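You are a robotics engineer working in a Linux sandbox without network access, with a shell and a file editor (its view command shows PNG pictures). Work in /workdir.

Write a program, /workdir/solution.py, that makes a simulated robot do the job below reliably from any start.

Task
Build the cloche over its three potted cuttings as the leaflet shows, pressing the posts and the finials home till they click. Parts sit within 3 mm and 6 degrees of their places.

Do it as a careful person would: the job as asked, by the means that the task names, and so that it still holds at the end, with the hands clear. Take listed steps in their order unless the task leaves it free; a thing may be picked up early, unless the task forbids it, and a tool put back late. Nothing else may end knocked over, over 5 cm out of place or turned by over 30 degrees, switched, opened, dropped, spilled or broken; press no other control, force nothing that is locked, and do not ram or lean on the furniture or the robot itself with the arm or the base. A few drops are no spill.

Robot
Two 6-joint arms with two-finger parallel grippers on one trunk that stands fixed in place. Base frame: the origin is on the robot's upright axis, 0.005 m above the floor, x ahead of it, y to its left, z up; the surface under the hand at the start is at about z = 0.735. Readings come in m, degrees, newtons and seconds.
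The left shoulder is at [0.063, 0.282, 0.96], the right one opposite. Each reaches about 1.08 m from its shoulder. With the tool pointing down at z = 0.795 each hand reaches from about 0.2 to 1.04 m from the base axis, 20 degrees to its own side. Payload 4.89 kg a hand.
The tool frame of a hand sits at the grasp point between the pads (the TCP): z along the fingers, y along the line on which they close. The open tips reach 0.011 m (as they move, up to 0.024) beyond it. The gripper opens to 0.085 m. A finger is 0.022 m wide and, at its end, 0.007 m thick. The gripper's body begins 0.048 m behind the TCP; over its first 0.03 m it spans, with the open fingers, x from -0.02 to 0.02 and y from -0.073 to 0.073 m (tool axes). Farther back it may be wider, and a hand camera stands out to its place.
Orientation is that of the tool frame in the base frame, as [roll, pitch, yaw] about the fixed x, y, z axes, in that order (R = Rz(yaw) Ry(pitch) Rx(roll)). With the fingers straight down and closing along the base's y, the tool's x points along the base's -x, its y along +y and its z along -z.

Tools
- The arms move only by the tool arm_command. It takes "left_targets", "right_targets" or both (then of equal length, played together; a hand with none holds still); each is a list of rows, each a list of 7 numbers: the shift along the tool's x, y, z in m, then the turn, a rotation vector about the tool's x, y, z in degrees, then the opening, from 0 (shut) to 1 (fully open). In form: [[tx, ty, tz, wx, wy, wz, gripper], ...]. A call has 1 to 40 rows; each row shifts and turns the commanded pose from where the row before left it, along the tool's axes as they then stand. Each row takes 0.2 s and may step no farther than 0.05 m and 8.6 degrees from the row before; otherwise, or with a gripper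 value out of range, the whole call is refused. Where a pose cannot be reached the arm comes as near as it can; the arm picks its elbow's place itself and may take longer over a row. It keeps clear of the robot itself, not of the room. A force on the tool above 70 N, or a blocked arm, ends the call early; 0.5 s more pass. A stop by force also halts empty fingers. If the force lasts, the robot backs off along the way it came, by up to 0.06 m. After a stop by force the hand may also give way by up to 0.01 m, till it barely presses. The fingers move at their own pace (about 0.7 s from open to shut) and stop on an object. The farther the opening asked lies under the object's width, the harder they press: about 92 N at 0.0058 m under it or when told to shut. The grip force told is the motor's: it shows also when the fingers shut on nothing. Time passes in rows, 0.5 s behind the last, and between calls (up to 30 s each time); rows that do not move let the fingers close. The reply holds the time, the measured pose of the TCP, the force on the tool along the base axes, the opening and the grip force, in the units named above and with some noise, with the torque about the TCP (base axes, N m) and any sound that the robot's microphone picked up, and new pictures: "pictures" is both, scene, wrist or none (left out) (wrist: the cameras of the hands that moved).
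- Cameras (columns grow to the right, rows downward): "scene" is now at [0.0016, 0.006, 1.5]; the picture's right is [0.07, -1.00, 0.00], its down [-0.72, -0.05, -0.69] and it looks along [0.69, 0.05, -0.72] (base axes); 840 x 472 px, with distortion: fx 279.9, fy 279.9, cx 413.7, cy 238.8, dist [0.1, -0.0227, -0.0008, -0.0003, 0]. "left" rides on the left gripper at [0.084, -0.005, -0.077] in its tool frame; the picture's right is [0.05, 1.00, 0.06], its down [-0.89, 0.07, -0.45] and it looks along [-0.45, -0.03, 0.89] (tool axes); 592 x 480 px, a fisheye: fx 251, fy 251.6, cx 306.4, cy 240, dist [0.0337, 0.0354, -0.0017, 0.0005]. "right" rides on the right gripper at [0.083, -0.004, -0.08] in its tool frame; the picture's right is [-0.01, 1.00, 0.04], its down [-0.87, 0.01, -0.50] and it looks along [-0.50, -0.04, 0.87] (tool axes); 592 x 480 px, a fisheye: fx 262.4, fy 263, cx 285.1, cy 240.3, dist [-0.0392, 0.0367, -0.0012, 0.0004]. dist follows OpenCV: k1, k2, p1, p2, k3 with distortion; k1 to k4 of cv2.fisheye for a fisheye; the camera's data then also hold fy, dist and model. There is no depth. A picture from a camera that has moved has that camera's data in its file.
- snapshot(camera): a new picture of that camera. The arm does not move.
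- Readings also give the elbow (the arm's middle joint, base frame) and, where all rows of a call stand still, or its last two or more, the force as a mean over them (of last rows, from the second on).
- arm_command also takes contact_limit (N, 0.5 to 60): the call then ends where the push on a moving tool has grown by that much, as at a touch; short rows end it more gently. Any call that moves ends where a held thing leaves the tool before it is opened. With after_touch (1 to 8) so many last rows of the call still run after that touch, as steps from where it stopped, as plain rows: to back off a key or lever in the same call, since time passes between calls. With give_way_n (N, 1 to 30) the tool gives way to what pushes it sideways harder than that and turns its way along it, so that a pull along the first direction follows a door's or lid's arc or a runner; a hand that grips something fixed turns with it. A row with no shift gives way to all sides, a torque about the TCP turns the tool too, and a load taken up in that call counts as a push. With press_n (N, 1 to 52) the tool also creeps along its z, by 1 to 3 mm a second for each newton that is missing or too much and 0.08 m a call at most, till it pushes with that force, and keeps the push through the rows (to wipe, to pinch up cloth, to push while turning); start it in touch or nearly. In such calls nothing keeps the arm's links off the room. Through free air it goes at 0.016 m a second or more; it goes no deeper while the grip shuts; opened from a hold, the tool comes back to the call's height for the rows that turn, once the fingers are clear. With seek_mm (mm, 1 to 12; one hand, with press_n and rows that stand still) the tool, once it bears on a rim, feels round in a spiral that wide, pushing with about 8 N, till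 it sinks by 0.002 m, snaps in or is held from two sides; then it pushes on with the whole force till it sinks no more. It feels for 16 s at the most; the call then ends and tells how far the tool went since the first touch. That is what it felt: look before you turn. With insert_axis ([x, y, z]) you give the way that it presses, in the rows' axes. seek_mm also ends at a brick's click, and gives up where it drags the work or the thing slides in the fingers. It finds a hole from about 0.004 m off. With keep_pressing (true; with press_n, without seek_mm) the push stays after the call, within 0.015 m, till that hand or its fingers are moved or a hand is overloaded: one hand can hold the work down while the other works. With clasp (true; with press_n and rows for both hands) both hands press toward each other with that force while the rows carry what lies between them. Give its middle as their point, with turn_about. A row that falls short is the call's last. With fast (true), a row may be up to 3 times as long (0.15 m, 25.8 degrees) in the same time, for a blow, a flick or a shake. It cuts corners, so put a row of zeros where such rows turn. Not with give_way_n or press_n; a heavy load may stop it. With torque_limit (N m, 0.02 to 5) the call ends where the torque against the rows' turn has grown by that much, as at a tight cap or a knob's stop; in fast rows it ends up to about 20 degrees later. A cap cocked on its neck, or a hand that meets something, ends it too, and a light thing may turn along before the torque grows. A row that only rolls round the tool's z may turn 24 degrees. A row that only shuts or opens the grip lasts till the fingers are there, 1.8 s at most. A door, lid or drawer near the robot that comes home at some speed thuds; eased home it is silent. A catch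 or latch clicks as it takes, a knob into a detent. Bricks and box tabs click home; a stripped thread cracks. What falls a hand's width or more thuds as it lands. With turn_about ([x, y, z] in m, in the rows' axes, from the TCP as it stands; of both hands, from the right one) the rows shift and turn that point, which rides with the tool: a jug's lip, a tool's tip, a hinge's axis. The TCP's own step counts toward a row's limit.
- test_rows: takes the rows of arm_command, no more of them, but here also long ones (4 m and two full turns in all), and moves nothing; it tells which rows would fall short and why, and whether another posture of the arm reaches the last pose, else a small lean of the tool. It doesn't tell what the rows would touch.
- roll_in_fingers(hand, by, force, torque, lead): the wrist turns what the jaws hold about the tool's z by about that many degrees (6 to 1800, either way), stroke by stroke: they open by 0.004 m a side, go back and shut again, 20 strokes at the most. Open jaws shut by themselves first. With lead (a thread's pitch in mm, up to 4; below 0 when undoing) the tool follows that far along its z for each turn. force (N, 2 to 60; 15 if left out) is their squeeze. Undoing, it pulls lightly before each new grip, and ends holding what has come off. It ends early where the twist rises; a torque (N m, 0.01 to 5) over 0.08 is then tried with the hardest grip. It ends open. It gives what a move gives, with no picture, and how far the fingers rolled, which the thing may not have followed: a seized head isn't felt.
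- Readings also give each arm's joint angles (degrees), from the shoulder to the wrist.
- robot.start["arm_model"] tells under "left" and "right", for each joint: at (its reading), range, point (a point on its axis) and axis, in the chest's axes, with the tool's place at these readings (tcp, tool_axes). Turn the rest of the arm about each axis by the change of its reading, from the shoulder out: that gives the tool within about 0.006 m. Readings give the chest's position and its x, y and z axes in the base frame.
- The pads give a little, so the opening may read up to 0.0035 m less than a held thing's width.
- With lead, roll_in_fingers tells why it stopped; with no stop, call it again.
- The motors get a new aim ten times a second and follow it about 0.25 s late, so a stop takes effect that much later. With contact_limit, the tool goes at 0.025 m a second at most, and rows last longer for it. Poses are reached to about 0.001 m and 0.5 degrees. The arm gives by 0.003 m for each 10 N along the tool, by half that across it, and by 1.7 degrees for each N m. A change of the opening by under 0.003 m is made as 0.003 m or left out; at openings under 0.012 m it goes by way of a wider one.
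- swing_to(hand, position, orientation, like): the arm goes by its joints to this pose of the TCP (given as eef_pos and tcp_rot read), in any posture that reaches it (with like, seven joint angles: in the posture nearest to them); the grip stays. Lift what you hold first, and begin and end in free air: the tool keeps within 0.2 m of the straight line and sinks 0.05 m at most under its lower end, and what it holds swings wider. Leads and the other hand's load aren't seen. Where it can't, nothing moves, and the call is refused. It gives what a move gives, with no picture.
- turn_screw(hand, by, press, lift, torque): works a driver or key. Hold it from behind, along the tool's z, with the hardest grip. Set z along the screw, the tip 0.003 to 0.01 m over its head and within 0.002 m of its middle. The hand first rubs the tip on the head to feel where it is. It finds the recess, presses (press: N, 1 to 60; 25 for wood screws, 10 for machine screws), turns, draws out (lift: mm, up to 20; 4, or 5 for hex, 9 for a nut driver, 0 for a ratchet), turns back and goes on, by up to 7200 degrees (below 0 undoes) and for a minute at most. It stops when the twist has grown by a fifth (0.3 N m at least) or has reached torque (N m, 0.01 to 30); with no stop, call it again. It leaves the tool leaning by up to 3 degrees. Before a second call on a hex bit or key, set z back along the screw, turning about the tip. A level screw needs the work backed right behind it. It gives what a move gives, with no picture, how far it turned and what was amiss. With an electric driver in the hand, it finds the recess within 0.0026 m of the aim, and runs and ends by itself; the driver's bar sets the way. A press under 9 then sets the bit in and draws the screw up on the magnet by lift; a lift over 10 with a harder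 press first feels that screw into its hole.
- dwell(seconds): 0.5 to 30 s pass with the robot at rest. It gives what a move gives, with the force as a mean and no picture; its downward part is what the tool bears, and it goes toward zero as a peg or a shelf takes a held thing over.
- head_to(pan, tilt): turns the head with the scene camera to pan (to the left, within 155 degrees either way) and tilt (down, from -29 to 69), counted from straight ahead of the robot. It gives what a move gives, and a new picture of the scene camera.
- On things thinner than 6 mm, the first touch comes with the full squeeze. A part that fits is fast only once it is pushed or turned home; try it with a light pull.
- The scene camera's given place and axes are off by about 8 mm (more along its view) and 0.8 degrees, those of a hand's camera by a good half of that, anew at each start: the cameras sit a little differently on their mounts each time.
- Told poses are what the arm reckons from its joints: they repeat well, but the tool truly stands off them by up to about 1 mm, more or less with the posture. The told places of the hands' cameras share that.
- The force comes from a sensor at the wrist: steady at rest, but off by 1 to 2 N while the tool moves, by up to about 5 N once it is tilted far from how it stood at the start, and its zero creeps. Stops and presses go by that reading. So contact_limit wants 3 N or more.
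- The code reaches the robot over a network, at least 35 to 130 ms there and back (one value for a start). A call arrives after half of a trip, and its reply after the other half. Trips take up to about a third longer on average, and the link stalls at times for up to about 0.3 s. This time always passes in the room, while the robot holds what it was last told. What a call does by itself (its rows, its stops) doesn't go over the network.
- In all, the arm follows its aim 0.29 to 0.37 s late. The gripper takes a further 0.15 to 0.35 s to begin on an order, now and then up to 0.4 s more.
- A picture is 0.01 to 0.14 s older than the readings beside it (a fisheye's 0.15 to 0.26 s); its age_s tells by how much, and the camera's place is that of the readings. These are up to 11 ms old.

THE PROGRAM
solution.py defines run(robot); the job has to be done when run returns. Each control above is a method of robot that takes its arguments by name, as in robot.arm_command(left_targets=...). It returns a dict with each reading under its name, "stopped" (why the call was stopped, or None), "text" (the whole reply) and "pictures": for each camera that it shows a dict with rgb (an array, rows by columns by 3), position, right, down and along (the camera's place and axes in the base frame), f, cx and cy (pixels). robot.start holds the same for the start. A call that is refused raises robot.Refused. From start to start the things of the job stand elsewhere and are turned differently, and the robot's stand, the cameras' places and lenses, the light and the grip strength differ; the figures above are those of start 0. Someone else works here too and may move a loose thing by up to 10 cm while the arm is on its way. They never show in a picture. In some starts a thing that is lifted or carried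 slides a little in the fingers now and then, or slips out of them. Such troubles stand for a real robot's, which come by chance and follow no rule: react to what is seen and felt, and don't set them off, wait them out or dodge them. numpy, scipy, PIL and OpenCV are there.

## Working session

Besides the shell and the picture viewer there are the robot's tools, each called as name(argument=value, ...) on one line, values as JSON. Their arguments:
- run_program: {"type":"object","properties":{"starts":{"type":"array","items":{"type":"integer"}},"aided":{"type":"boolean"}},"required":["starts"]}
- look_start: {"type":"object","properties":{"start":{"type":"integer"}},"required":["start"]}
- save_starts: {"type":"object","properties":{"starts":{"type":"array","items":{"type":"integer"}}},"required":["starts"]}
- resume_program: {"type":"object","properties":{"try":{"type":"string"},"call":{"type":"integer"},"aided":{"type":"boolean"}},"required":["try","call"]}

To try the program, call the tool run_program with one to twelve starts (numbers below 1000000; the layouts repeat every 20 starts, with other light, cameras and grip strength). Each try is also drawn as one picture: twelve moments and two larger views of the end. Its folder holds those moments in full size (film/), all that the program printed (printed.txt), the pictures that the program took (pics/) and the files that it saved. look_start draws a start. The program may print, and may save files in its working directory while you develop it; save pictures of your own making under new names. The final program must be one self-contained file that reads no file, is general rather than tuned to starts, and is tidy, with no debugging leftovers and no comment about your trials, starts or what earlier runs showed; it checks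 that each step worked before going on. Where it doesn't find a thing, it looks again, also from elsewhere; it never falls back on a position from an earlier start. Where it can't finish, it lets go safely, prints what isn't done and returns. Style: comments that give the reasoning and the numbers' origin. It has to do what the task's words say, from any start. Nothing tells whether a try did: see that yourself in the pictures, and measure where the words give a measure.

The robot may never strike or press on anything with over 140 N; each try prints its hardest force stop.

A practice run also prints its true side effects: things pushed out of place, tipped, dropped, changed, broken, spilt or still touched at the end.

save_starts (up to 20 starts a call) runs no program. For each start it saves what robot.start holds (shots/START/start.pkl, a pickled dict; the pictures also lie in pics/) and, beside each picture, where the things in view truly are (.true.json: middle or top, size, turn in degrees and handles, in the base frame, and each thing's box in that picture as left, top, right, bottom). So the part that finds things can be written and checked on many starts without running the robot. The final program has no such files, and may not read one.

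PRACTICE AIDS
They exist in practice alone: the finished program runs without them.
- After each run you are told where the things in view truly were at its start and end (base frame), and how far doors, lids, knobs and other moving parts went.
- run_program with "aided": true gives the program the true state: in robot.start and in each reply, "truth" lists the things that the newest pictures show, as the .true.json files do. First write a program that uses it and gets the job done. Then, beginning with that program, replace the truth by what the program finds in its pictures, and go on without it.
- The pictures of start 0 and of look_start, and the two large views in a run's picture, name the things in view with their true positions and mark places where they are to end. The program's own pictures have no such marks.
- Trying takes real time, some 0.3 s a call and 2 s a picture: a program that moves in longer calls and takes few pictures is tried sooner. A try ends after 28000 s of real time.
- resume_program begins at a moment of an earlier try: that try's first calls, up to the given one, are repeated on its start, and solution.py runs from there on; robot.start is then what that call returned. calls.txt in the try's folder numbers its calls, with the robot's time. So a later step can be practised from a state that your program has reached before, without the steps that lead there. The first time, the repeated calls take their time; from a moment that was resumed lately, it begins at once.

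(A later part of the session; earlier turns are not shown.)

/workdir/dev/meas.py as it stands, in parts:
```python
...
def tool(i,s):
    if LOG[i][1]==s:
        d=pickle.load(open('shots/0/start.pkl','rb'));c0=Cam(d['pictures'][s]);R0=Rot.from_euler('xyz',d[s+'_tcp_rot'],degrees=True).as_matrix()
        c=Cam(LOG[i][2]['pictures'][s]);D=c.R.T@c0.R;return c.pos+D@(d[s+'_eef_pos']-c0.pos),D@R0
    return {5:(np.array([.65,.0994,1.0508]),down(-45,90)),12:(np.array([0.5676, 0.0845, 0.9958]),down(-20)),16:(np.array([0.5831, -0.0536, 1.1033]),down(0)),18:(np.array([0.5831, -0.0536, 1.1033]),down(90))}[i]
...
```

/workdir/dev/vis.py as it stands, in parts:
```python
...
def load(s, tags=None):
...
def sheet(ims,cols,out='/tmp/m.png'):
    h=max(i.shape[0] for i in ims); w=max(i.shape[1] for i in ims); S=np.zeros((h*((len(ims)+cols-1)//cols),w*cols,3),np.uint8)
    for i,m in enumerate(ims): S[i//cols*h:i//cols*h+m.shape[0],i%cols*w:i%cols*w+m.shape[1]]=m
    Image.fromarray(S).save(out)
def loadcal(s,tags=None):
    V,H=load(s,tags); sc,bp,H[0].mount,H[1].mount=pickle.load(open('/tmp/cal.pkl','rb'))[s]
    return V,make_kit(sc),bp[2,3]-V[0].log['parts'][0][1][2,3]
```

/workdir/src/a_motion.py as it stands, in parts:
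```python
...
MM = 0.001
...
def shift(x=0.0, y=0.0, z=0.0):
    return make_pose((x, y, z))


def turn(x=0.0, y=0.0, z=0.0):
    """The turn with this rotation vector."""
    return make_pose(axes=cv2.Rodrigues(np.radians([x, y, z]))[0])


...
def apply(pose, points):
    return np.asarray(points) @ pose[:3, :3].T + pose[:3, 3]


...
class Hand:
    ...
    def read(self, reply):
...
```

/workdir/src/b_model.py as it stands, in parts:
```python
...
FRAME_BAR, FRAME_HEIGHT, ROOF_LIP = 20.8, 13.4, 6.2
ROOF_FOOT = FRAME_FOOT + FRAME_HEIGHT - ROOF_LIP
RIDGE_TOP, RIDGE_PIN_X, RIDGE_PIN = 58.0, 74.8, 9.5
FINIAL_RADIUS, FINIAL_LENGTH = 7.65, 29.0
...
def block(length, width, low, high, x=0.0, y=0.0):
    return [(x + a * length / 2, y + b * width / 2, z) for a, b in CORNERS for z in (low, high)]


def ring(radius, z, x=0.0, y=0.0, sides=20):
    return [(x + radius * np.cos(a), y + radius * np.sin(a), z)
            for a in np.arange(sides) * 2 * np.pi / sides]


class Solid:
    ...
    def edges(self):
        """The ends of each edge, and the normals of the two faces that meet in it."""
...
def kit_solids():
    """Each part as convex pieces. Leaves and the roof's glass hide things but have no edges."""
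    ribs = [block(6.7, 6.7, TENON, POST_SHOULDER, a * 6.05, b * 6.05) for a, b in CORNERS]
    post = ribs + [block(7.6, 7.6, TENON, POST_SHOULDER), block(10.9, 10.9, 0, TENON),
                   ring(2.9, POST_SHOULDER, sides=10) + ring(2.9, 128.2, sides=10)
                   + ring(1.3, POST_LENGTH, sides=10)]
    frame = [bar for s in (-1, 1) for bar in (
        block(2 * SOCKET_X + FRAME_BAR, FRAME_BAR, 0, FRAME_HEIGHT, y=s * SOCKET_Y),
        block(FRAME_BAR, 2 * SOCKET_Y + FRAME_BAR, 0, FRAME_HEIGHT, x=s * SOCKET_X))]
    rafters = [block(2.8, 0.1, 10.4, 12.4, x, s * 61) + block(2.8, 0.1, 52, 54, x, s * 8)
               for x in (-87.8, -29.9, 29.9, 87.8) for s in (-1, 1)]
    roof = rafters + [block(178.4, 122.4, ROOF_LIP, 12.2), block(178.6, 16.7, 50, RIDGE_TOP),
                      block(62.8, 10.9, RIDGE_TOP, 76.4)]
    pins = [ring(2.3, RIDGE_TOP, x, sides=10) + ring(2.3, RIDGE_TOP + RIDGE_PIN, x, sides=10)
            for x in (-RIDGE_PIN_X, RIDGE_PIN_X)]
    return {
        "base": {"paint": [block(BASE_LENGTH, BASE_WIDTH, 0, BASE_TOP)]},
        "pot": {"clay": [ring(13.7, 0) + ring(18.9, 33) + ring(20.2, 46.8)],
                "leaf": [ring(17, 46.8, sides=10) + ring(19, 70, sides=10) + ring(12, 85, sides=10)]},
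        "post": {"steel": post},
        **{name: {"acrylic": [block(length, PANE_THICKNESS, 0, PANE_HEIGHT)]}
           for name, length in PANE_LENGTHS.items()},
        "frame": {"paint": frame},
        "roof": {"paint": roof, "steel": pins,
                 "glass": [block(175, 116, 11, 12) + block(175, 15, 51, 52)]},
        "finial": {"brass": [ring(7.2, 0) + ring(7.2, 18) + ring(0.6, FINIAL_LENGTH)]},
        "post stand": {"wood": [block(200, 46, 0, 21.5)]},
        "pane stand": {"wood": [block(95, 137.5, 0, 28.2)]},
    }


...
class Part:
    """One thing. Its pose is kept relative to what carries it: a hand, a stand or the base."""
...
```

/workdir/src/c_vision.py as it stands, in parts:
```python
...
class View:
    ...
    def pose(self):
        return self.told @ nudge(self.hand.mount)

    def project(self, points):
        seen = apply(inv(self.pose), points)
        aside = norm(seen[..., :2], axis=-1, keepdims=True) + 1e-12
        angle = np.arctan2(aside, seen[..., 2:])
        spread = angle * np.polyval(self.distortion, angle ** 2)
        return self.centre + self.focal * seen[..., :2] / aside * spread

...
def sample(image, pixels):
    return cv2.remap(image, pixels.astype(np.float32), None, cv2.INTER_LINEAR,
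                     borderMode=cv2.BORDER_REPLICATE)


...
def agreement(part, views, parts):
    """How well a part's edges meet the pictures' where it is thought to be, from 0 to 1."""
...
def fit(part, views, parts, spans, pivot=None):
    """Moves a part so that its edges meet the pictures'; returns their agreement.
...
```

```bash
cd /workdir && for f in vis t_cal t_map t_fit t_show t_ov dims mont; do echo "#### $f"; cat dev/$f.py; done; ls /tmp/*.pkl; ls runs/012_start2 runs/012_start2/pics | head -30
```

```text
#### vis
import pickle, glob, time, types, sys
from PIL import Image
exec(open('/workdir/src/a_motion.py').read()+open('/workdir/src/b_model.py').read()+open('/workdir/src/c_vision.py').read()+open('/workdir/src/c_find.py').read())
np.set_printoptions(precision=2, suppress=True, linewidth=200)
NAMES = {'cloche base': 'base', 'potted coleus cutting': 'pot', 'short acrylic pane': 'short pane', 'long acrylic pane': 'long pane', 'cloche top frame': 'frame', 'cloche roof': 'roof', 'grooved post': 'post', 'brass finial': 'finial'}
RUNS={s:f'/workdir/runs/{12 if s<4 else 13:03d}_start{s}' for s in range(12)}
def load(s, tags=None):
    d=RUNS.get(s,s); L=pickle.load(open(d+'/log.pkl','rb')); P=sorted(glob.glob(d+'/pics/*.png'))[3:]
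    H={k:types.SimpleNamespace(side=k,mount=np.zeros(6)) for k in ('left','right')}
    V=[]
    for l,p in zip(L,P):
        if tags and l['tag'] not in tags: continue
        h=H[l['side']]; h.pose=l['tool']; h.width=l['width']
        v=View(dict(l['pic'],rgb=np.array(Image.open(p).convert('RGB'))),h); v.log=l; v.file=p; v.tag=l['tag']
        v.name=None if l['part'] is None else l['parts'][l['part']][0]; V.append(v)
    return V,list(H.values())
def parts_of(v,kit,dz=0): return [Part(kit[n],shift(z=dz)@p) for n,p,_ in v.log['parts']]
def overlay(v,show,parts,k=3,size=None,margin=12):
    O=[Outline(v,p,parts,4) for p in show]; O=[o for o in O if len(o.points)]
    if not O: return np.zeros((size or 10,size or 10,3),np.uint8)
    px=np.vstack([o.pixels for o in O]); lo=px.min(0)-margin; hi=px.max(0)+margin
    if size: k=size/(hi-lo).max(); c=(lo+hi)/2; lo=c-size/k/2; wh=(size,size)
    else: wh=tuple(((hi-lo)*k).astype(int))
    im=cv2.warpAffine(v.rgb,np.array([[k,0,-lo[0]*k],[0,k,-lo[1]*k]]),wh,flags=cv2.INTER_CUBIC); im=(im*min(2,230/np.percentile(im,97))).clip(0,255).astype(np.uint8)
    for o in O:
        pl,tr=o.match(np.zeros(len(o.points)),.7)
        for p,t in zip(o.pixels,tr): cv2.circle(im,tuple(np.rint((p-lo)*k*16).astype(int)),22,(0,255,0) if t>.4 else (255,0,0),-1,cv2.LINE_AA,4)
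    return im
def sheet(ims,cols,out='/tmp/m.png'):
    h=max(i.shape[0] for i in ims); w=max(i.shape[1] for i in ims); S=np.zeros((h*((len(ims)+cols-1)//cols),w*cols,3),np.uint8)
    for i,m in enumerate(ims): S[i//cols*h:i//cols*h+m.shape[0],i%cols*w:i%cols*w+m.shape[1]]=m
    Image.fromarray(S).save(out)
def loadcal(s,tags=None):
    V,H=load(s,tags); sc,bp,H[0].mount,H[1].mount=pickle.load(open('/tmp/cal.pkl','rb'))[s]
    return V,make_kit(sc),bp[2,3]-V[0].log['parts'][0][1][2,3]
#### t_cal
from vis import *
C={}
for s in range(12):
    V,H=load(s,('survey','cal')); kit=make_kit(1.0); P=parts_of(V[0],kit); b=P[0]; T=b.pose
    tb=next(t for t in V[4].log['truth'] if t['name']=='cloche base')
    b.put(shift(.003,-.003,.735-T[2,3])@T@turn(z=2)); t0=time.time()
    sc,q=calibrate(b,V,H)
    print(s,'scale %.4f true %.4f'%(sc,(tb['size'][0]+tb['size'][1])/.347),'q %.2f'%q,(b.pose-T)[:3,3]*1e3,H[0].mount,H[1].mount,'%.1fs'%(time.time()-t0))
    C[s]=sc,b.pose,H[0].mount,H[1].mount
pickle.dump(C,open('/tmp/cal.pkl','wb'))
#### t_map
from vis import *
ims=[]
for s in range(12):
    V,kit,dz=loadcal(s,('survey',)); P=parts_of(V[0],kit,dz); t0=time.time(); pl=Plan(V,P[0].pose[2,3],kit['post'].width/.019)
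    B=np.dstack([np.sort([pl.layer("groove", z) for z in (40,60,80,100)], 0)[:2].mean(0),pl.layer('paint',58)*.6,pl.layer('acrylic',111)])
    ims+=[(B.transpose(1,0,2)[::-1,::-1]*255).astype(np.uint8)[20:,30:-40]]
    print(s,end=' ')
    for n in ('base','frame','roof','pot','finial','post stand','pane stand'):
        C=pl.candidates(n); k=sum(p.name==n for p in P); o=[]
        for sc,T in C[:k+1]:
            p=min((p for p in P if p.name==n),key=lambda p:distance(p.pose,T)); c=apply(p.pose,[0,0,.012]); d=norm((c-T[:3,3])[:2])*1e3
            o.append('%.2f/%s'%(sc,'x' if d>40 else '%d'%d+('' if k>1 else ',%d'%((turn_vector(T@inv(p.pose))[2]+90)%180-90))))
        print(n[:3],*o,end=' | ')
    print('%.1fs'%(time.time()-t0))
sheet(ims,3)
#### t_fit
from vis import *
import collections
R=collections.defaultdict(list); rng=np.random.default_rng(1)
def d6(A,B,F):
    D=inv(F)@A@inv(B)@F; return np.r_[D[:3,3]*1e3,turn_vector(D)]
for s in range(int(sys.argv[1]),12,2):
    V,kit,dz=loadcal(s); S=[v for v in V if v.tag=='survey']; last={}
    for v in V:
        if v.name is None: continue
        P=parts_of(v,kit,dz); i=v.log['part']; p=P[i]; b=P[0]; yw=0 if p.name=='pot' else 8
        for q_,(_,_,c) in zip(P,v.log['parts']):
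            if c=='base':
                L=inv(b.pose)@q_.pose; st=min(q_.kind.seats,key=lambda t:distance(t,L)); L[:3,3]=st[:3,3]; q_.local,q_.carrier=L,b
        if v.tag=='locate':
            T=p.pose; W=[w for w in S if distance(w.pose,T)<.55]; qs=fit(p,W,P,(6,6,0,0,0,yw)); A0=p.pose
            q=fit(p,[v],P,(8,8,0,0,0,yw)); A=p.pose; last[i]=A; F=shift(*T[:3,3])@make_pose(axes=v.tool[:3,:3])
            bad=[]
            for k in range(4):
                a=rng.uniform(0,6.3); r=rng.uniform(.015,.06); p.put(shift(r*np.cos(a),r*np.sin(a))@T); bad.append(fit(p,[v],P,(8,8,0,0,0,yw)))
            R['locate',p.name].append(np.r_[s,q,qs,max(bad),d6(A,A0,F)[[0,1,5]],d6(A,T,F)[[0,1,5]]])
        if v.tag=='grip':
            D=d6(last[i],p.pose,v.tool); p.put(v.tool@shift(D[0]*MM)@inv(v.tool)@p.pose); T=p.pose; q0=agreement(p,[v],P)
            q=fit(p,[v],P,(3,1.5,0,1,0,1.5 if yw else 0),v.tool); last[i]=inv(v.tool)@p.pose
            R['grip',p.name].append(np.r_[s,q,q0,d6(p.pose,T,v.tool)[[0,1,3,5]]])
        if v.tag=='lineup':
            p.put(v.tool@last[i]); T=p.pose; q0=agreement(p,[v],P); p.put(shift(z=-.008)@T)
            q=fit(p,[v],P,(2,0,15,0,2,0),v.tool); R['held',p.name].append(np.r_[s,q,q0,d6(p.pose,T,v.tool)[[0,2,4]]])
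            if abs(R['held',p.name][-1][3:]).max()>1.5: print('held',p.name,R['held',p.name][-1])
            T=b.pose; q=fit(b,[v],P,(6,6,0,0,0,4)); A=b.pose; bad=[]
            for k in range(2):
                a=rng.uniform(0,6.3); r=rng.uniform(.015,.06); b.put(shift(r*np.cos(a),r*np.sin(a))@T); bad.append(fit(b,[v],P,(6,6,0,0,0,4)))
            R['base',p.name].append(np.r_[s,q,max(bad),d6(A,T,shift(*T[:3,3]))[[0,1,5]]]); lastb=A
        if v.tag=='confirm':
            qb=fit(b,[v],P,(6,6,0,0,0,4)); T=p.pose; q0=agreement(p,[v],P); F=shift(*p.middle()); p.put(shift(z=.004)@T,b); q=fit(p,[v],P,(3,3,8,4,4,2))
            R['confirm',p.name].append(np.r_[s,qb,q,q0,d6(p.pose,T,F)[:5],d6(b.pose,lastb,shift(*lastb[:3,3]))[[0,1,5]]])
pickle.dump(dict(R),open(f'/tmp/R{sys.argv[1]}.pkl','wb'))
#### t_show
import pickle,numpy as np
np.set_printoptions(precision=2, suppress=True, linewidth=200)
A,B=[pickle.load(open(f'/tmp/R{i}.pkl','rb')) for i in(0,1)]
for k in sorted(A):
    M=np.array(A[k]+B[k]); n={'locate':3,'confirm':3}.get(k[0],2)
    print(*k,' '.join('%.2f/%.2f/%.2f'%tuple(np.percentile(M[:,j],[0,50,100])) for j in range(1,n+1)),'med',np.median(M[:,n+1:],0),'p90',np.percentile(abs(M[:,n+1:]),90,axis=0),'max',abs(M[:,n+1:]).max(0).round(1))
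#### t_ov
from vis import *
ims=[]
for s,name,tags in eval(sys.argv[1]):
  V,kit,dz=loadcal(s); n=set()
  for v in V:
    if v.tag in tags and (v.name==name or v.name=='finial') and (v.tag,v.name) not in n:
        n.add((v.tag,v.name))
        P=parts_of(v,kit,dz); p=P[v.log['part']] if v.name==name else next(p for p in P if p.name==name); T=p.pose
        if distance(v.pose,T)>.25: continue
        q=fit(p,[v],P,(3,3,0,0,0,0 if name=='pot' else 2)); A=p.pose
        print(s,v.tag,'q %.2f'%q,(A-T)[:3,3]@v.tool[:3,:3]*1e3,turn_vector(A@inv(T))[2].round(2))
        ims.append(overlay(v,[p],P,size=760))
sheet(ims[:4],2)
#### dims
from vis import *
from scipy.spatial import cKDTree
import scipy.sparse as sp
from scipy.sparse.linalg import spsolve
def bar(x,w,y0,z0,y1,z1,t,s):
    n=unit(np.array([z1-z0,y0-y1]))*t
    return [(x+a*w/2,s*(y-k*n[0]),z-k*n[1]) for a in(-1,1) for y,z in((y0,z0),(y1,z1)) for k in(0,1)]
G={'base':(dict(W=145,H=24.8,SX=85.9,SY=57.3,S=12,WR=17.5,WP=49),lambda W,H,SX,SY,S,WR,WP:([('green',block(202,W,0,H))],[block(S,S,H,H,a*SX,b*SY)[::2] for a,b in CORNERS]+[ring(WR,H,i*WP) for i in(-1,0,1)])),
'frame':(dict(B=20.9,H=13.4,SX=85.9,SY=57.3,R=3.8),lambda B,H,SX,SY,R:([('green',block(2*SX+B,B,0,H,y=s*SY)) for s in(-1,1)]+[('green',block(B,2*SY+B,0,H,x=s*SX)) for s in(-1,1)],[ring(R,H,a*SX,b*SY,10) for a,b in CORNERS])),
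'pot':(dict(R0=14.5,R1=18.5,R2=20.3,H=46,RI=18),lambda R0,R1,R2,H,RI:([('clay',ring(R0,0)+ring(R1,33)),('clay',ring(R2,33)+ring(R2,H)),('leaf',ring(16,H,sides=10)+ring(19,70,sides=10)+ring(12,85,sides=10))],[ring(RI,H)])),
'post':(dict(W=19,Gr=5.6,H=119.5,L=131.5,R=3.1,H1=128,R1=1.5),lambda W,Gr,H,L,R,H1,R1:([('steel',block((W-Gr)/2,(W-Gr)/2,15.2,H,a*(W+Gr)/4,b*(W+Gr)/4)) for a,b in CORNERS]+[('steel',block(7.6,7.6,15.2,H)),('steel',ring(R,H,sides=10)+ring(R,H1,sides=10)+ring(R1,L,sides=10))],[])),
'short pane':(dict(L=105,T=4.15,H=103),lambda L,T,H:([('acrylic',block(L,T,0,H))],[])),
'long pane':(dict(L=162,T=4.15,H=103),lambda L,T,H:([('acrylic',block(L,T,0,H))],[])),
'post stand':(dict(L=198,W=44,H=22),lambda L,W,H:([('wood',block(L,W,0,H))],[])),
'pane stand':(dict(L=92,W=138,H=26),lambda L,W,H:([('wood',block(L,W,0,H))],[])),
'roof':(dict(L=179,W=123,Z0=6.2,Z1=10.4,RL=180,RW=17,R0=50,R1=58,HL=62,HW=11.4,H=77.3,PX=73.6,PR=2.6,PH=10,BX=30,BW=3.5,BZ0=13,BZ1=56),lambda L,W,Z0,Z1,RL,RW,R0,R1,HL,HW,H,PX,PR,PH,BX,BW,BZ0,BZ1:([('green',block(L,W,Z0,Z1)),('green',block(RL,RW,R0,R1)),('green',block(HL,HW,R1,H))]+[('steel',ring(PR,R1,s*PX,sides=10)+ring(PR,R1+PH,s*PX,sides=10)) for s in(-1,1)]+[('green',bar(x,BW,61,BZ0,8,BZ1,2,s)) for x in(-BX,BX,L/2-BW/2,BW/2-L/2) for s in(-1,1)],[])),
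'finial':(dict(R=7.5,H=18.5,RC=6.5,L=29.5),lambda R,H,RC,L:([('brass',ring(R,0)+ring(R,H)),('brass',ring(RC,H)+ring(.8,L))],[])),
}
def mk(name,d,sc):
    so,ma=G[name][1](**d); so=[Solid(t,np.array(c)*MM*sc) for t,c in so]
    return types.SimpleNamespace(name=name,solids=so,edges=edge_samples(so,[np.array(m)*MM*sc for m in ma]))
def key(e): return np.c_[e[:,0]*300,3*(e[:,2]+e[:,3]),3*abs(e[:,1])]
def refine(name,runs=range(12),iters=3):
    d=dict(G[name][0]); nd=len(d)
    for it in range(iters):
        Hs=np.zeros((nd+1,nd+1)); gs=np.zeros(nd+1); Q=[]
        for s in runs:
            V,kit,dz=loadcal(s,('survey','cal','locate')); sc=pickle.load(open('/tmp/cal.pkl','rb'))[s][0]
            k0=kit[name]=mk(name,d,sc); D=[]
            for p in d:
                e=mk(name,{**d,p:d[p]+.02},sc).edges; j=cKDTree(key(e)).query(key(k0.edges))[1]; dv=e[j,0]-k0.edges[:,0]
                dv-=k0.edges[:,1]*(dv*k0.edges[:,1]).sum(1)[:,None]; dv[norm(dv,axis=1)>.1*MM]=0; D.append(dv/.02)
            P=parts_of(V[0],kit,dz)
            for i,p in enumerate(P):
                if p.name!=name: continue
                W=[v for v in V if (v.tag!='locate' or v.log['part']==i) and distance(v.pose,p.pose)<.46]
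                if not W: continue
                sp_=(5,5,0,0,0,0 if name=='pot' else 3); q=fit(p,W,P,sp_)
                if name=='finial':
                    A=p.pose; p.put(A@shift(z=.027)@turn(x=180)); q2=fit(p,W,P,sp_)
                    if q2<q: p.put(A)
                Q.append(q); R=[]
                for v in W:
                    o=Outline(v,p,P,6)
                    if len(o.points)<3: continue
                    pl,tr=o.match(np.zeros(len(o.points)),(1.5,.9,.7,.7)[it]); X=apply(p.pose,o.points)
                    f=lambda Y:((v.project(Y)-o.pixels)*o.normals).sum(1)
                    J=[f(apply(p.pose,o.points+dv[o.index]*.1))/.1 for dv in D]
                    c=sample(v.rgb,o.pixels[:,None]+(pl[:,None]+[-1.5,1.5])[...,None]*o.normals[:,None]).mean(2)+5
                    J.append((c[:,0]-c[:,1])/c.sum(1)*BIAS)
                    pv=shift(*p.pose[:3,3])
                    J+=[o.moved(pv@nudge(.1*np.eye(6)[a])@inv(pv)@p.pose)/.1 for a in((0,1,5,2) if name=='base' else (0,1,5))]
                    if name=='base':
                        J.append(f(apply(p.pose,o.points*1.001))/.1)
                        for side in('left','right'):
                            for a in range(6):
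                                m=v.hand.mount; v.hand.mount=m+.1*np.eye(6)[a]*(v.hand.side==side); J.append(f(X)/.1); v.hand.mount=m
                    R.append(np.c_[np.array(J).T,pl]*np.sqrt(tr)[:,None])
                if not R: continue
                R=np.vstack(R); N=R[:,:-1].T@R[:,:-1]+np.eye(R.shape[1]-1)*.05; g=R[:,:-1].T@R[:,-1]; a=slice(0,nd+1); b=slice(nd+1,None)
                K=N[a,b]@inv(N[b,b]); Hs+=N[a,a]-K@N[b,a]; gs+=g[a]-K@g[b]
        x=np.linalg.solve(Hs,gs)
        for j,p in enumerate(d): d[p]=round(float(d[p]+x[j]),2)
        print(name,'q %.3f'%np.mean(Q),d,'bias %.2f'%x[-1],flush=True)
    return d
if __name__=='__main__':
    BIAS=float(sys.argv[1])
    for n in sys.argv[2:]: refine(n.replace('_',' '))
#### mont
import sys
from PIL import Image
def mont(out,files,cols=3,scale=1.0,crop=None):
    ims=[Image.open(f).convert('RGB') for f in files]
    if crop: ims=[i.crop(crop) for i in ims]
    w,h=int(ims[0].width*scale),int(ims[0].height*scale)
    W=Image.new('RGB',(w*cols,h*((len(ims)+cols-1)//cols)))
    for i,im in enumerate(ims): W.paste(im.resize((w,h),Image.LANCZOS),((i%cols)*w,(i//cols)*h))
    W.save(out)
if __name__=='__main__':
    a=sys.argv; crop=None if a[4]=='-' else tuple(map(int,a[4].split(',')))
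    mont(a[1],a[5:],int(a[2]),float(a[3]),crop)
/tmp/R0.pkl
/tmp/R1.pkl
/tmp/cal.pkl
runs/012_start2:
calls.txt
film
film.png
log.pkl
pics
printed.txt
solution.py

runs/012_start2/pics:
000_left.json
000_left.png
000_right.json
000_right.png
000_scene.json
000_scene.png
003_left.json
003_left.png
006_left.json
006_left.png
008_left.json
008_left.png
010_left.json
010_left.png
013_left.json
013_left.png
015_left.json
015_left.png
018_left.json
018_left.png
```

View /workdir/start0/pics/000_scene.png

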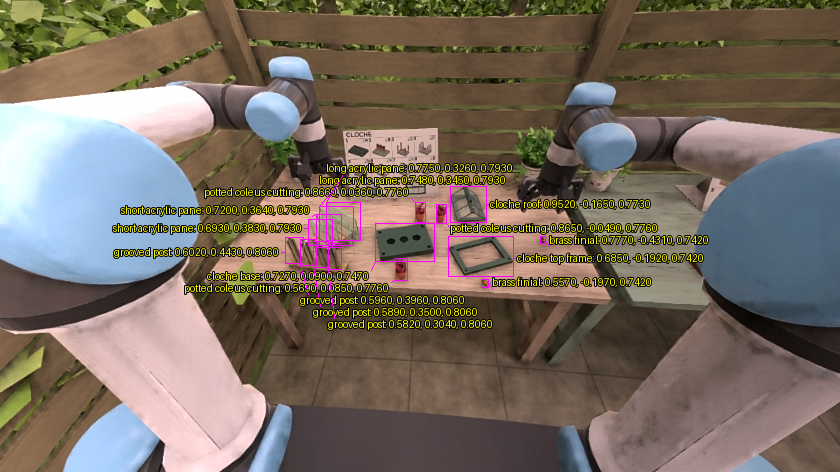

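```bash
cd /workdir/dev && export OMP_NUM_THREADS=1 && python t_ov.py "[(2,'roof',('locate','grip')),(5,'roof',('locate','confirm'))]"
```

```text
2 locate q 0.60 [1.62 1.02 0.  ] -0.3
2 grip q 0.55 [1.89 0.45 0.  ] -0.23
5 locate q 0.53 [ 1.92  0.34 -0.01] -0.05
5 confirm q 0.49 [ 1.15  0.44 -0.01] 0.02
```

View /tmp/m.png

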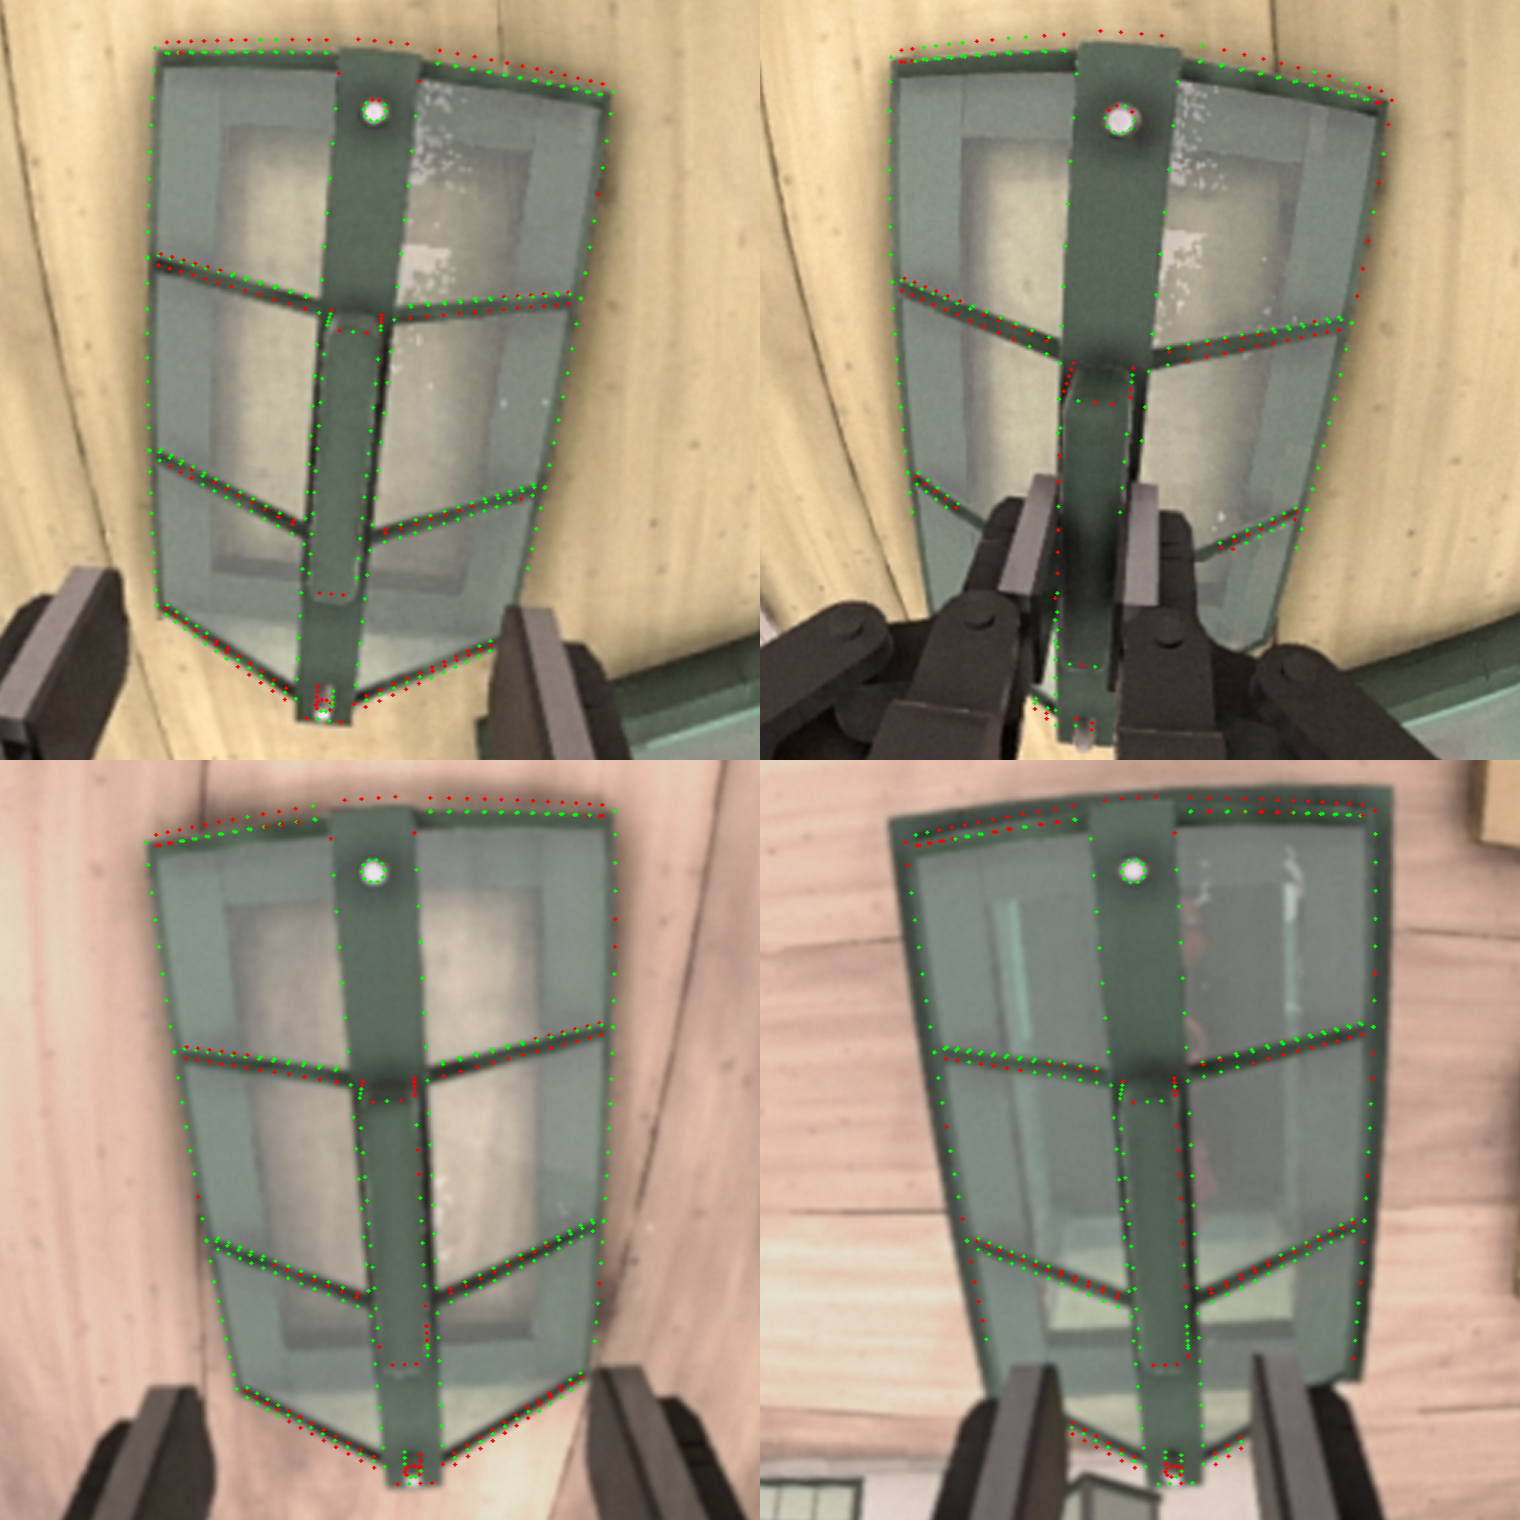

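```bash
cd /workdir/dev && export OMP_NUM_THREADS=1 && python - <<'E'
s=open('dims.py').read()
a=s.index("'roof':"); b=s.index("'finial':")
s=s[:a]+"""'roof':(dict(L=177,W=122,Z1=12.2,RL=177,RW=17.3,R0=50,R1=58,HL=64,HW=11,H=76.4,PX=73.6,PR=2.6,PH=9.5,BX=29.5,BW=3.,BZ0=13,BZ1=54,EX=86,EW=3),lambda L,W,Z1,RL,RW,R0,R1,HL,HW,H,PX,PR,PH,BX,BW,BZ0,BZ1,EX,EW:([('green',block(L,W,6.2,Z1)),('green',block(RL,RW,R0,R1)),('green',block(HL,HW,R1,H)),('glass',block(168,116,11,12)+block(168,15,50,51))]+[('steel',ring(PR,R1,s*PX,sides=10)+ring(PR,R1+PH,s*PX,sides=10)) for s in(-1,1)]+[('green',block(w,.1,BZ0-2.5,BZ0,x,s*60)+block(w,.1,BZ1-2.5,BZ1,x,s*8)) for x,w in((-BX,BW),(BX,BW),(EX,EW),(-EX,EW)) for s in(-1,1)],[])),
"""+s[b:]
s=s.replace("q=fit(p,W,P,sp_)\n","q=agreement(p,W,P) if name=='roof' else fit(p,W,P,sp_)\n")
s=s.replace("X=apply(p.pose,o.points)","X=o.points; o.index=cKDTree(k0.edges[:,0]).query(apply(inv(p.pose),X))[1]")
s=s.replace("f(apply(p.pose,o.points+dv[o.index]*.1))","f(X+dv[o.index]@p.pose[:3,:3].T*.1)")
s=s.replace("@inv(pv)@p.pose)","@inv(pv))")
s=s.replace("g=R[:,:-1].T@R[:,-1];","N[nd+1:,nd+1:]+=np.eye(len(N)-nd-1)*(30 if name=='roof' else 0); g=R[:,:-1].T@R[:,-1];")
s=s.replace("('survey','cal','locate'))","('survey','cal','locate','grip'))").replace("v.tag!='locate' or","v.tag not in('locate','grip') or").replace("iters=3","iters=4")
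open('dims.py','w').write(s)
E
time python dims.py 1 roof
```

```text
roof q 0.490 {'L': 177.34, 'W': 121.73, 'Z1': 11.97, 'RL': 177.8, 'RW': 16.62, 'R0': 49.72, 'R1': 57.7, 'HL': 63.65, 'HW': 10.99, 'H': 75.78, 'PX': 73.86, 'PR': 2.31, 'PH': 9.29, 'BX': 29.63, 'BW': 1.85, 'BZ0': 12.42, 'BZ1': 52.49, 'EX': 86.18, 'EW': 2.31} bias -1.55
roof q 0.515 {'L': 177.77, 'W': 121.7, 'Z1': 11.92, 'RL': 178.1, 'RW': 16.31, 'R0': 49.53, 'R1': 57.67, 'HL': 63.44, 'HW': 10.92, 'H': 75.58, 'PX': 74.01, 'PR': 2.19, 'PH': 8.96, 'BX': 29.65, 'BW': 1.47, 'BZ0': 12.35, 'BZ1': 51.68, 'EX': 86.26, 'EW': 2.18} bias -1.09
roof q 0.514 {'L': 178.11, 'W': 121.71, 'Z1': 11.9, 'RL': 178.26, 'RW': 16.14, 'R0': 49.47, 'R1': 57.67, 'HL': 63.28, 'HW': 10.84, 'H': 75.48, 'PX': 74.15, 'PR': 2.12, 'PH': 8.68, 'BX': 29.66, 'BW': 1.39, 'BZ0': 12.35, 'BZ1': 51.24, 'EX': 86.35, 'EW': 2.22} bias -0.87
roof q 0.513 {'L': 178.33, 'W': 121.71, 'Z1': 11.88, 'RL': 178.35, 'RW': 16.03, 'R0': 49.47, 'R1': 57.66, 'HL': 63.17, 'HW': 10.77, 'H': 75.41, 'PX': 74.28, 'PR': 2.07, 'PH': 8.43, 'BX': 29.67, 'BW': 1.4, 'BZ0': 12.34, 'BZ1': 50.9, 'EX': 86.46, 'EW': 2.33} bias -0.88
real	0m53.402s
user	0m52.298s
sys	0m0.912s
```

```bash
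cd /workdir/dev && export OMP_NUM_THREADS=1 && sed -i 's/x=np.linalg.solve(Hs,gs)/x=np.linalg.solve(Hs+1e-3*np.eye(len(Hs)),gs)/' dims.py && time python dims.py 0 roof; python - <<'E'
from vis import *
for s in range(0,12,3):
    V,H=load(s,('cal',)); T={t['name']:t for v in V for t in v.log['truth']}
    sc=pickle.load(open('/tmp/cal.pkl','rb'))[s][0]
    print(sc,[(n[:14],(np.array(t['size'])/sc*1e3).round(1).tolist()) for n,t in T.items() if n in('cloche roof','brass finial','cloche top frame')])
print(T['cloche roof'])
E
```

```text
roof q 0.490 {'L': 177.55, 'W': 121.62, 'Z1': 12.79, 'RL': 178.22, 'RW': 17.12, 'R0': 49.32, 'R1': 58.16, 'HL': 64.12, 'HW': 10.95, 'H': 76.23, 'PX': 73.91, 'PR': 2.28, 'PH': 9.19, 'BX': 29.55, 'BW': 2.48, 'BZ0': 12.9, 'BZ1': 53.39, 'EX': 86.01, 'EW': 2.71} bias 0.00
roof q 0.516 {'L': 178.04, 'W': 121.5, 'Z1': 13.06, 'RL': 178.56, 'RW': 17.0, 'R0': 49.17, 'R1': 58.22, 'HL': 64.08, 'HW': 10.86, 'H': 76.17, 'PX': 74.09, 'PR': 2.13, 'PH': 9.08, 'BX': 29.58, 'BW': 2.0, 'BZ0': 13.0, 'BZ1': 53.06, 'EX': 86.0, 'EW': 2.69} bias 0.00
roof q 0.527 {'L': 178.41, 'W': 121.45, 'Z1': 13.21, 'RL': 178.69, 'RW': 16.9, 'R0': 49.16, 'R1': 58.25, 'HL': 64.05, 'HW': 10.75, 'H': 76.17, 'PX': 74.27, 'PR': 2.03, 'PH': 9.0, 'BX': 29.6, 'BW': 1.69, 'BZ0': 13.11, 'BZ1': 52.84, 'EX': 86.0, 'EW': 2.74} bias 0.00
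roof q 0.535 {'L': 178.69, 'W': 121.4, 'Z1': 13.3, 'RL': 178.76, 'RW': 16.82, 'R0': 49.17, 'R1': 58.26, 'HL': 64.04, 'HW': 10.64, 'H': 76.17, 'PX': 74.49, 'PR': 1.95, 'PH': 8.95, 'BX': 29.6, 'BW': 1.43, 'BZ0': 13.22, 'BZ1': 52.67, 'EX': 86.01, 'EW': 2.78} bias 0.00
0.9769907837902367 [('cloche top fra', [193.5, 136.1, 13.3]), ('cloche roof', [179.1, 121.8, 77.8]), ('brass finial', [15.4, 15.4, 29.7])]
1.0274988012239157 [('cloche top fra', [192.7, 135.3, 13.6]), ('cloche roof', [179.1, 121.7, 76.9]), ('brass finial', [15.6, 15.6, 29.2])]
0.977554773407214 [('cloche top fra', [192.3, 135.0, 13.3]), ('cloche roof', [179.0, 121.7, 76.7]), ('brass finial', [15.3, 15.3, 29.7])]
0.9940878905072624 [('cloche top fra', [192.1, 135.8, 13.1]), ('cloche roof', [179.1, 121.7, 77.5]), ('brass finial', [15.1, 15.1, 29.2])]
{'name': 'cloche roof', 'centre': [0.847, -0.411, 0.785], 'size': [0.178, 0.121, 0.077], 'yaw': -26.0, 'tilt': 0, 'foot_top_z': [0.746, 0.823]}
real	0m52.556s
user	0m51.554s
sys	0m0.930s
```

```bash
cd /workdir/dev && export OMP_NUM_THREADS=1 && python - <<'E'
s=open('../src/b_model.py').read()
s=s.replace("""    rafters = [block(2.8, 0.1, 10.4, 12.4, x, s * 61) + block(2.8, 0.1, 52, 54, x, s * 8)
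               for x in (-87.8, -29.9, 29.9, 87.8) for s in (-1, 1)]
    roof = rafters + [block(178.4, 122.4, ROOF_LIP, 12.2), block(178.6, 16.7, 50, RIDGE_TOP),
                      block(62.8, 10.9, RIDGE_TOP, 76.4)]
    pins = [ring(2.3, RIDGE_TOP, x, sides=10) + ring(2.3, RIDGE_TOP + RIDGE_PIN, x, sides=10)""","""    rafters = [block(3, 0.1, 10.5, 13, x, s * 60) + block(3, 0.1, 51, 53.5, x, s * 8)
               for x in (-86, -29.5, 29.5, 86) for s in (-1, 1)]
    roof = rafters + [block(179, 121.7, ROOF_LIP, 12.8), block(179, 17.1, 49.3, RIDGE_TOP),
                      block(64, 11, RIDGE_TOP, 76.5)]
    pins = [ring(2.5, RIDGE_TOP, x, sides=10) + ring(2.5, RIDGE_TOP + RIDGE_PIN, x, sides=10)""")
s=s.replace("58.0, 74.8, 9.5","58.1, 73.8, 9.5").replace("block(175, 116, 11, 12) + block(175, 15, 51, 52)","block(168, 116, 11, 12) + block(168, 15, 50, 51)")
open('../src/b_model.py','w').write(s)
from vis import *
ims=[]
for s in range(12):
    V,kit,dz=loadcal(s,('locate','grip','confirm','lineup')); sc=kit['post'].width/.019
    for v in V:
        if v.name!='roof' or v.tag=='lineup': continue
        t=next(t for t in v.log['truth'] if t['name']=='cloche roof'); T=shift(*t['centre'][:2],t['foot_top_z'][0]+dz)@turn(z=t['yaw'])
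        o=[]
        for sg in sorted((1,-1),key=lambda g:norm(apply(T,[g*.074,0,0])-v.pose[:3,3]))[:1]:
            g=np.dstack([*np.meshgrid(np.arange(-10,10,.1)+sg*74,np.arange(-10,10,.1)),np.full((200,200),67.)])*MM*sc
            im=sample(v.rgb,v.project(apply(T,g))); L=im.mean(2)[40:-40,40:-40]; m=L>(L.max()+np.median(L))/2
            o+=[g[40:-40,40:-40][m].mean(0)[:2]*sg/MM/sc,round(np.sqrt(m.sum()/np.pi)*.1,2)]; ims.append(im.astype(np.uint8))
        p=Part(kit['roof'],T); q=fit(p,[v],[p],(5,5,0,0,0,3))
        print(s,v.tag,*o,'fit %.2f'%q,(p.pose-T)[:3,3]@v.tool[:3,:2]*1e3)
sheet(ims[:16],8)
E
```

```text
0 locate [76.7  -2.39] 2.11 fit 0.50 [2.5  1.31]
0 grip [76.65 -1.45] 2.06 fit 0.51 [2.64 0.89]
0 confirm [75.08 -0.94] 2.16 fit 0.53 [1.23 0.43]
1 locate [77.19 -0.05] 1.97 fit 0.63 [1.81 0.55]
1 grip [76.16 -0.58] 2.04 fit 0.54 [0.48 0.8 ]
1 confirm [76.51 -0.69] 2.03 fit 0.61 [1.73 0.51]
2 locate [76.01 -1.37] 2.01 fit 0.59 [0.66 1.03]
2 grip [76.48 -0.77] 2.02 fit 0.50 [0.05 0.99]
2 confirm [76.94 -0.33] 1.97 fit 0.59 [0.92 0.28]
4 locate [77.09 -0.54] 2.07 fit 0.54 [ 2.44 -0.05]
4 grip [77.1  -1.32] 2.06 fit 0.49 [2.56 0.78]
4 confirm [76.16 -1.1 ] 1.83 fit 0.54 [1.99 1.14]
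5 locate [76.3  -0.47] 2.08 fit 0.56 [1.08 0.35]
5 grip [76.18 -0.61] 2.07 fit 0.52 [0.48 0.6 ]
5 confirm [76.06 -0.41] 1.98 fit 0.51 [1.57 0.47]
6 locate [76.88 -0.91] 2.07 fit 0.58 [1.17 0.63]
6 grip [77.02 -1.42] 2.01 fit 0.49 [1.03 0.5 ]
6 confirm [76.19  0.07] 2.05 fit 0.53 [ 0.41 -0.14]
7 locate [76.33 -0.71] 2.07 fit 0.58 [0.71 0.09]
7 grip [75.99 -0.5 ] 2.03 fit 0.49 [0.19 0.31]
7 confirm [76.25  0.2 ] 1.98 fit 0.61 [ 1.44 -0.1 ]
8 locate [75.97  0.26] 2.06 fit 0.63 [0.24 0.4 ]
8 grip [76.04  0.26] 2.01 fit 0.53 [0.16 0.25]
8 confirm [76.21 -0.51] 2.16 fit 0.56 [0.27 0.2 ]
9 locate [76.8  -0.28] 2.14 fit 0.57 [ 1.67 -0.11]
9 grip [76.38 -0.63] 2.03 fit 0.52 [0.53 0.26]
9 confirm [76.35 -0.61] 1.99 fit 0.52 [1.8  0.52]
10 locate [76.51  0.02] 2.07 fit 0.59 [0.72 0.57]
10 grip [76.38 -0.7 ] 2.01 fit 0.49 [0.24 0.85]
10 confirm [75.69 -0.77] 1.97 fit 0.56 [1.1  0.56]
```

```bash
cd /workdir/dev && export OMP_NUM_THREADS=1 && (time (python t_fit.py 0 > /tmp/f0.txt & python t_fit.py 1 > /tmp/f1.txt; wait)) 2>&1 | grep real; wc -l /tmp/f0.txt /tmp/f1.txt; python t_show.py
```

```text
real	2m1.823s
  36 /tmp/f0.txt
  26 /tmp/f1.txt
  62 total
base finial 0.48/0.51/0.57 0.17/0.21/0.22 med [ 0.34 -1.11 -0.26] p90 [0.38 2.55 0.43] max [0.4 2.9 0.5]
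base frame 0.53/0.61/0.68 0.20/0.27/0.35 med [-0.15  0.31 -0.1 ] p90 [1.07 1.08 0.41] max [2.1 1.1 0.6]
base long pane 0.58/0.62/0.70 0.17/0.27/0.39 med [ 0.12 -0.18 -0.  ] p90 [0.68 0.72 0.25] max [0.8 1.1 0.3]
base post 0.57/0.66/0.75 0.18/0.27/0.44 med [-0.04 -0.09 -0.01] p90 [0.97 0.91 0.4 ] max [1.2 1.3 0.7]
base pot 0.56/0.62/0.74 0.11/0.23/0.34 med [-0.32 -0.18 -0.06] p90 [1.   0.82 0.4 ] max [1.4 1.6 0.7]
base roof 0.58/0.83/0.89 0.11/0.19/0.79 med [-0.05 -0.08 -0.02] p90 [0.67 1.35 0.19] max [0.8 1.4 0.2]
base short pane 0.57/0.65/0.68 0.14/0.28/0.41 med [ 0.15 -0.01 -0.02] p90 [0.92 0.84 0.23] max [1.3 1.4 0.3]
confirm frame 0.60/0.64/0.71 0.76/0.77/0.82 0.69/0.74/0.76 med [-0.03 -0.04  0.4   0.19 -0.09  0.03 -0.26 -0.02] p90 [0.14 0.12 0.7  0.42 0.24 1.04 1.27 0.45] max [0.2 0.3 1.  0.6 0.3 1.7 1.3 0.5]
confirm long pane 0.59/0.66/0.69 0.74/0.88/0.91 0.43/0.63/0.78 med [-0.1   0.01  2.64 -0.31  0.18  0.06  0.12 -0.02] p90 [1.08 0.69 4.38 0.7  0.7  0.35 0.4  0.14] max [1.6 1.8 6.3 1.2 1.3 0.5 1.3 0.3]
confirm post 0.61/0.71/0.78 0.64/0.76/0.88 0.59/0.73/0.86 med [-0.22 -0.11  0.96 -0.06 -0.08  0.11  0.08  0.01] p90 [ 0.83  0.41  2.35  0.37  0.51 35.68 18.69  0.34] max [  1.2   0.9   3.    0.6   1.  187.5  40.7   1. ]
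confirm pot 0.58/0.64/0.72 0.50/0.62/0.74 0.22/0.39/0.56 med [-0.92  0.54  0.92  0.95  1.37  0.07  0.17 -0.02] p90 [1.9  1.72 4.45 4.02 4.56 0.42 0.44 0.17] max [2.2 3.  6.7 6.  5.2 0.7 1.8 0.3]
confirm roof 0.52/0.58/0.66 0.52/0.60/0.68 0.49/0.54/0.60 med [ 0.03  0.06 -1.87  0.2  -0.14 -0.01  0.23 -0.01] p90 [0.64 0.5  2.64 0.81 1.09 1.32 1.72 0.08] max [1.6 1.  3.7 1.  1.2 3.6 2.6 0.2]
confirm short pane 0.57/0.66/0.72 0.61/0.84/0.90 0.46/0.68/0.85 med [-0.23 -0.16  2.89 -0.09 -0.22  0.07 -0.05  0.01] p90 [0.89 1.07 5.99 0.37 0.68 0.46 0.32 0.1 ] max [1.2 1.2 6.7 1.1 1.6 0.6 0.5 0.1]
grip finial 0.41/0.43/0.70 0.19/0.30/0.58 med [ 1.84  0.34 -0.08 -0.24] p90 [2.88 0.82 0.27 0.39] max [3.1 0.9 0.3 0.4]
grip frame 0.66/0.70/0.74 0.37/0.54/0.68 med [0.06 0.43 0.18 0.11] p90 [0.21 0.91 0.39 0.44] max [0.3 0.9 0.5 0.5]
grip long pane 0.64/0.76/0.79 0.14/0.49/0.69 med [0.09 0.09 0.01 0.11] p90 [0.42 0.57 0.16 0.27] max [1.9 0.8 0.3 0.3]
grip post 0.57/0.67/0.80 0.26/0.50/0.79 med [-0.61  0.06 -0.06  0.03] p90 [0.92 0.75 0.36 0.35] max [1.2 1.  0.5 0.6]
grip pot 0.15/0.52/0.60 0.09/0.40/0.54 med [-0.42 -0.06  0.01 -0.  ] p90 [0.99 1.01 0.85 0.  ] max [1.9 1.5 1.2 0. ]
grip roof 0.49/0.51/0.55 0.35/0.43/0.50 med [-0.47  0.48  0.18  0.06] p90 [0.71 0.81 0.23 0.27] max [1.3 0.9 0.3 0.4]
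grip short pane 0.61/0.70/0.81 0.15/0.54/0.77 med [-0.02 -0.05  0.07  0.1 ] p90 [0.46 0.51 0.39 0.32] max [0.5 0.8 0.5 0.5]
held finial 0.41/0.43/0.55 0.30/0.36/0.63 med [5.91 3.67 0.39] p90 [6.72 5.62 0.85] max [6.9 5.9 1. ]
held frame 0.59/0.72/0.74 0.45/0.61/0.72 med [-0.08  0.12 -0.16] p90 [0.36 0.46 0.38] max [0.4 0.9 0.4]
held long pane 0.60/0.75/0.84 0.39/0.65/0.82 med [ 0.01  0.84 -0.01] p90 [1.64 6.1  0.72] max [1.9 6.7 1.7]
held post 0.36/0.70/0.84 0.32/0.60/0.71 med [-0.2   0.42  0.4 ] p90 [1.52 6.31 0.85] max [ 2.5 20.6  1.2]
held pot 0.31/0.56/0.65 0.28/0.49/0.61 med [ 0.06 -0.28  0.27] p90 [0.89 2.8  0.98] max [1.4 9.8 2.2]
held roof 0.45/0.52/0.59 0.40/0.49/0.57 med [ 0.14  0.92 -0.2 ] p90 [0.64 1.31 0.73] max [0.9 1.6 1. ]
held short pane 0.46/0.68/0.79 0.43/0.63/0.78 med [-0.62  1.59  0.25] p90 [1.45 5.02 0.68] max [1.9 7.6 1.2]
locate finial 0.34/0.77/0.83 0.41/0.74/0.74 0.11/0.28/0.50 med [-0.24  0.38 -0.75 -0.68  0.42 -0.28] p90 [0.66 1.47 3.13 0.97 1.51 2.65] max [1.9 1.7 4.5 7.2 6.3 5.5]
locate frame 0.69/0.76/0.78 0.76/0.80/0.83 0.31/0.37/0.47 med [-0.3   0.06  0.09 -0.15  0.22  0.13] p90 [0.68 0.53 0.14 0.9  0.79 0.36] max [0.9 0.8 0.1 1.6 1.3 0.4]
locate long pane 0.62/0.74/0.81 0.59/0.67/0.75 0.25/0.36/0.62 med [ 0.04  0.11 -0.02  0.24 -0.06  0.17] p90 [0.69 0.75 0.26 1.11 0.87 0.67] max [1.5 1.1 0.3 1.2 0.9 0.7]
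locate post 0.64/0.72/0.84 0.46/0.64/0.76 0.15/0.33/0.52 med [-0.3   0.15 -0.3  -0.06  0.08  0.02] p90 [0.72 0.69 1.73 0.76 0.71 1.14] max [1.6 1.  4.3 1.1 1.1 1.9]
locate pot 0.45/0.58/0.71 0.58/0.75/0.81 0.19/0.34/0.48 med [0.34 0.25 0.   0.15 0.38 0.  ] p90 [1.13 1.11 0.   1.33 1.24 0.  ] max [1.6 1.7 0.  1.7 2.2 0. ]
locate roof 0.50/0.58/0.63 0.52/0.62/0.64 0.15/0.22/0.38 med [0.86 0.61 0.12 1.13 0.48 0.22] p90 [1.81 1.63 0.2  2.47 1.06 0.57] max [3.4 2.1 0.2 2.6 1.3 0.6]
locate short pane 0.63/0.72/0.83 0.52/0.68/0.75 0.29/0.39/0.81 med [-0.13  0.14  0.2   0.17  0.28  0.27] p90 [0.75 0.78 0.51 1.01 0.71 0.71] max [0.8 1.4 0.7 1.2 1.  0.8]
```

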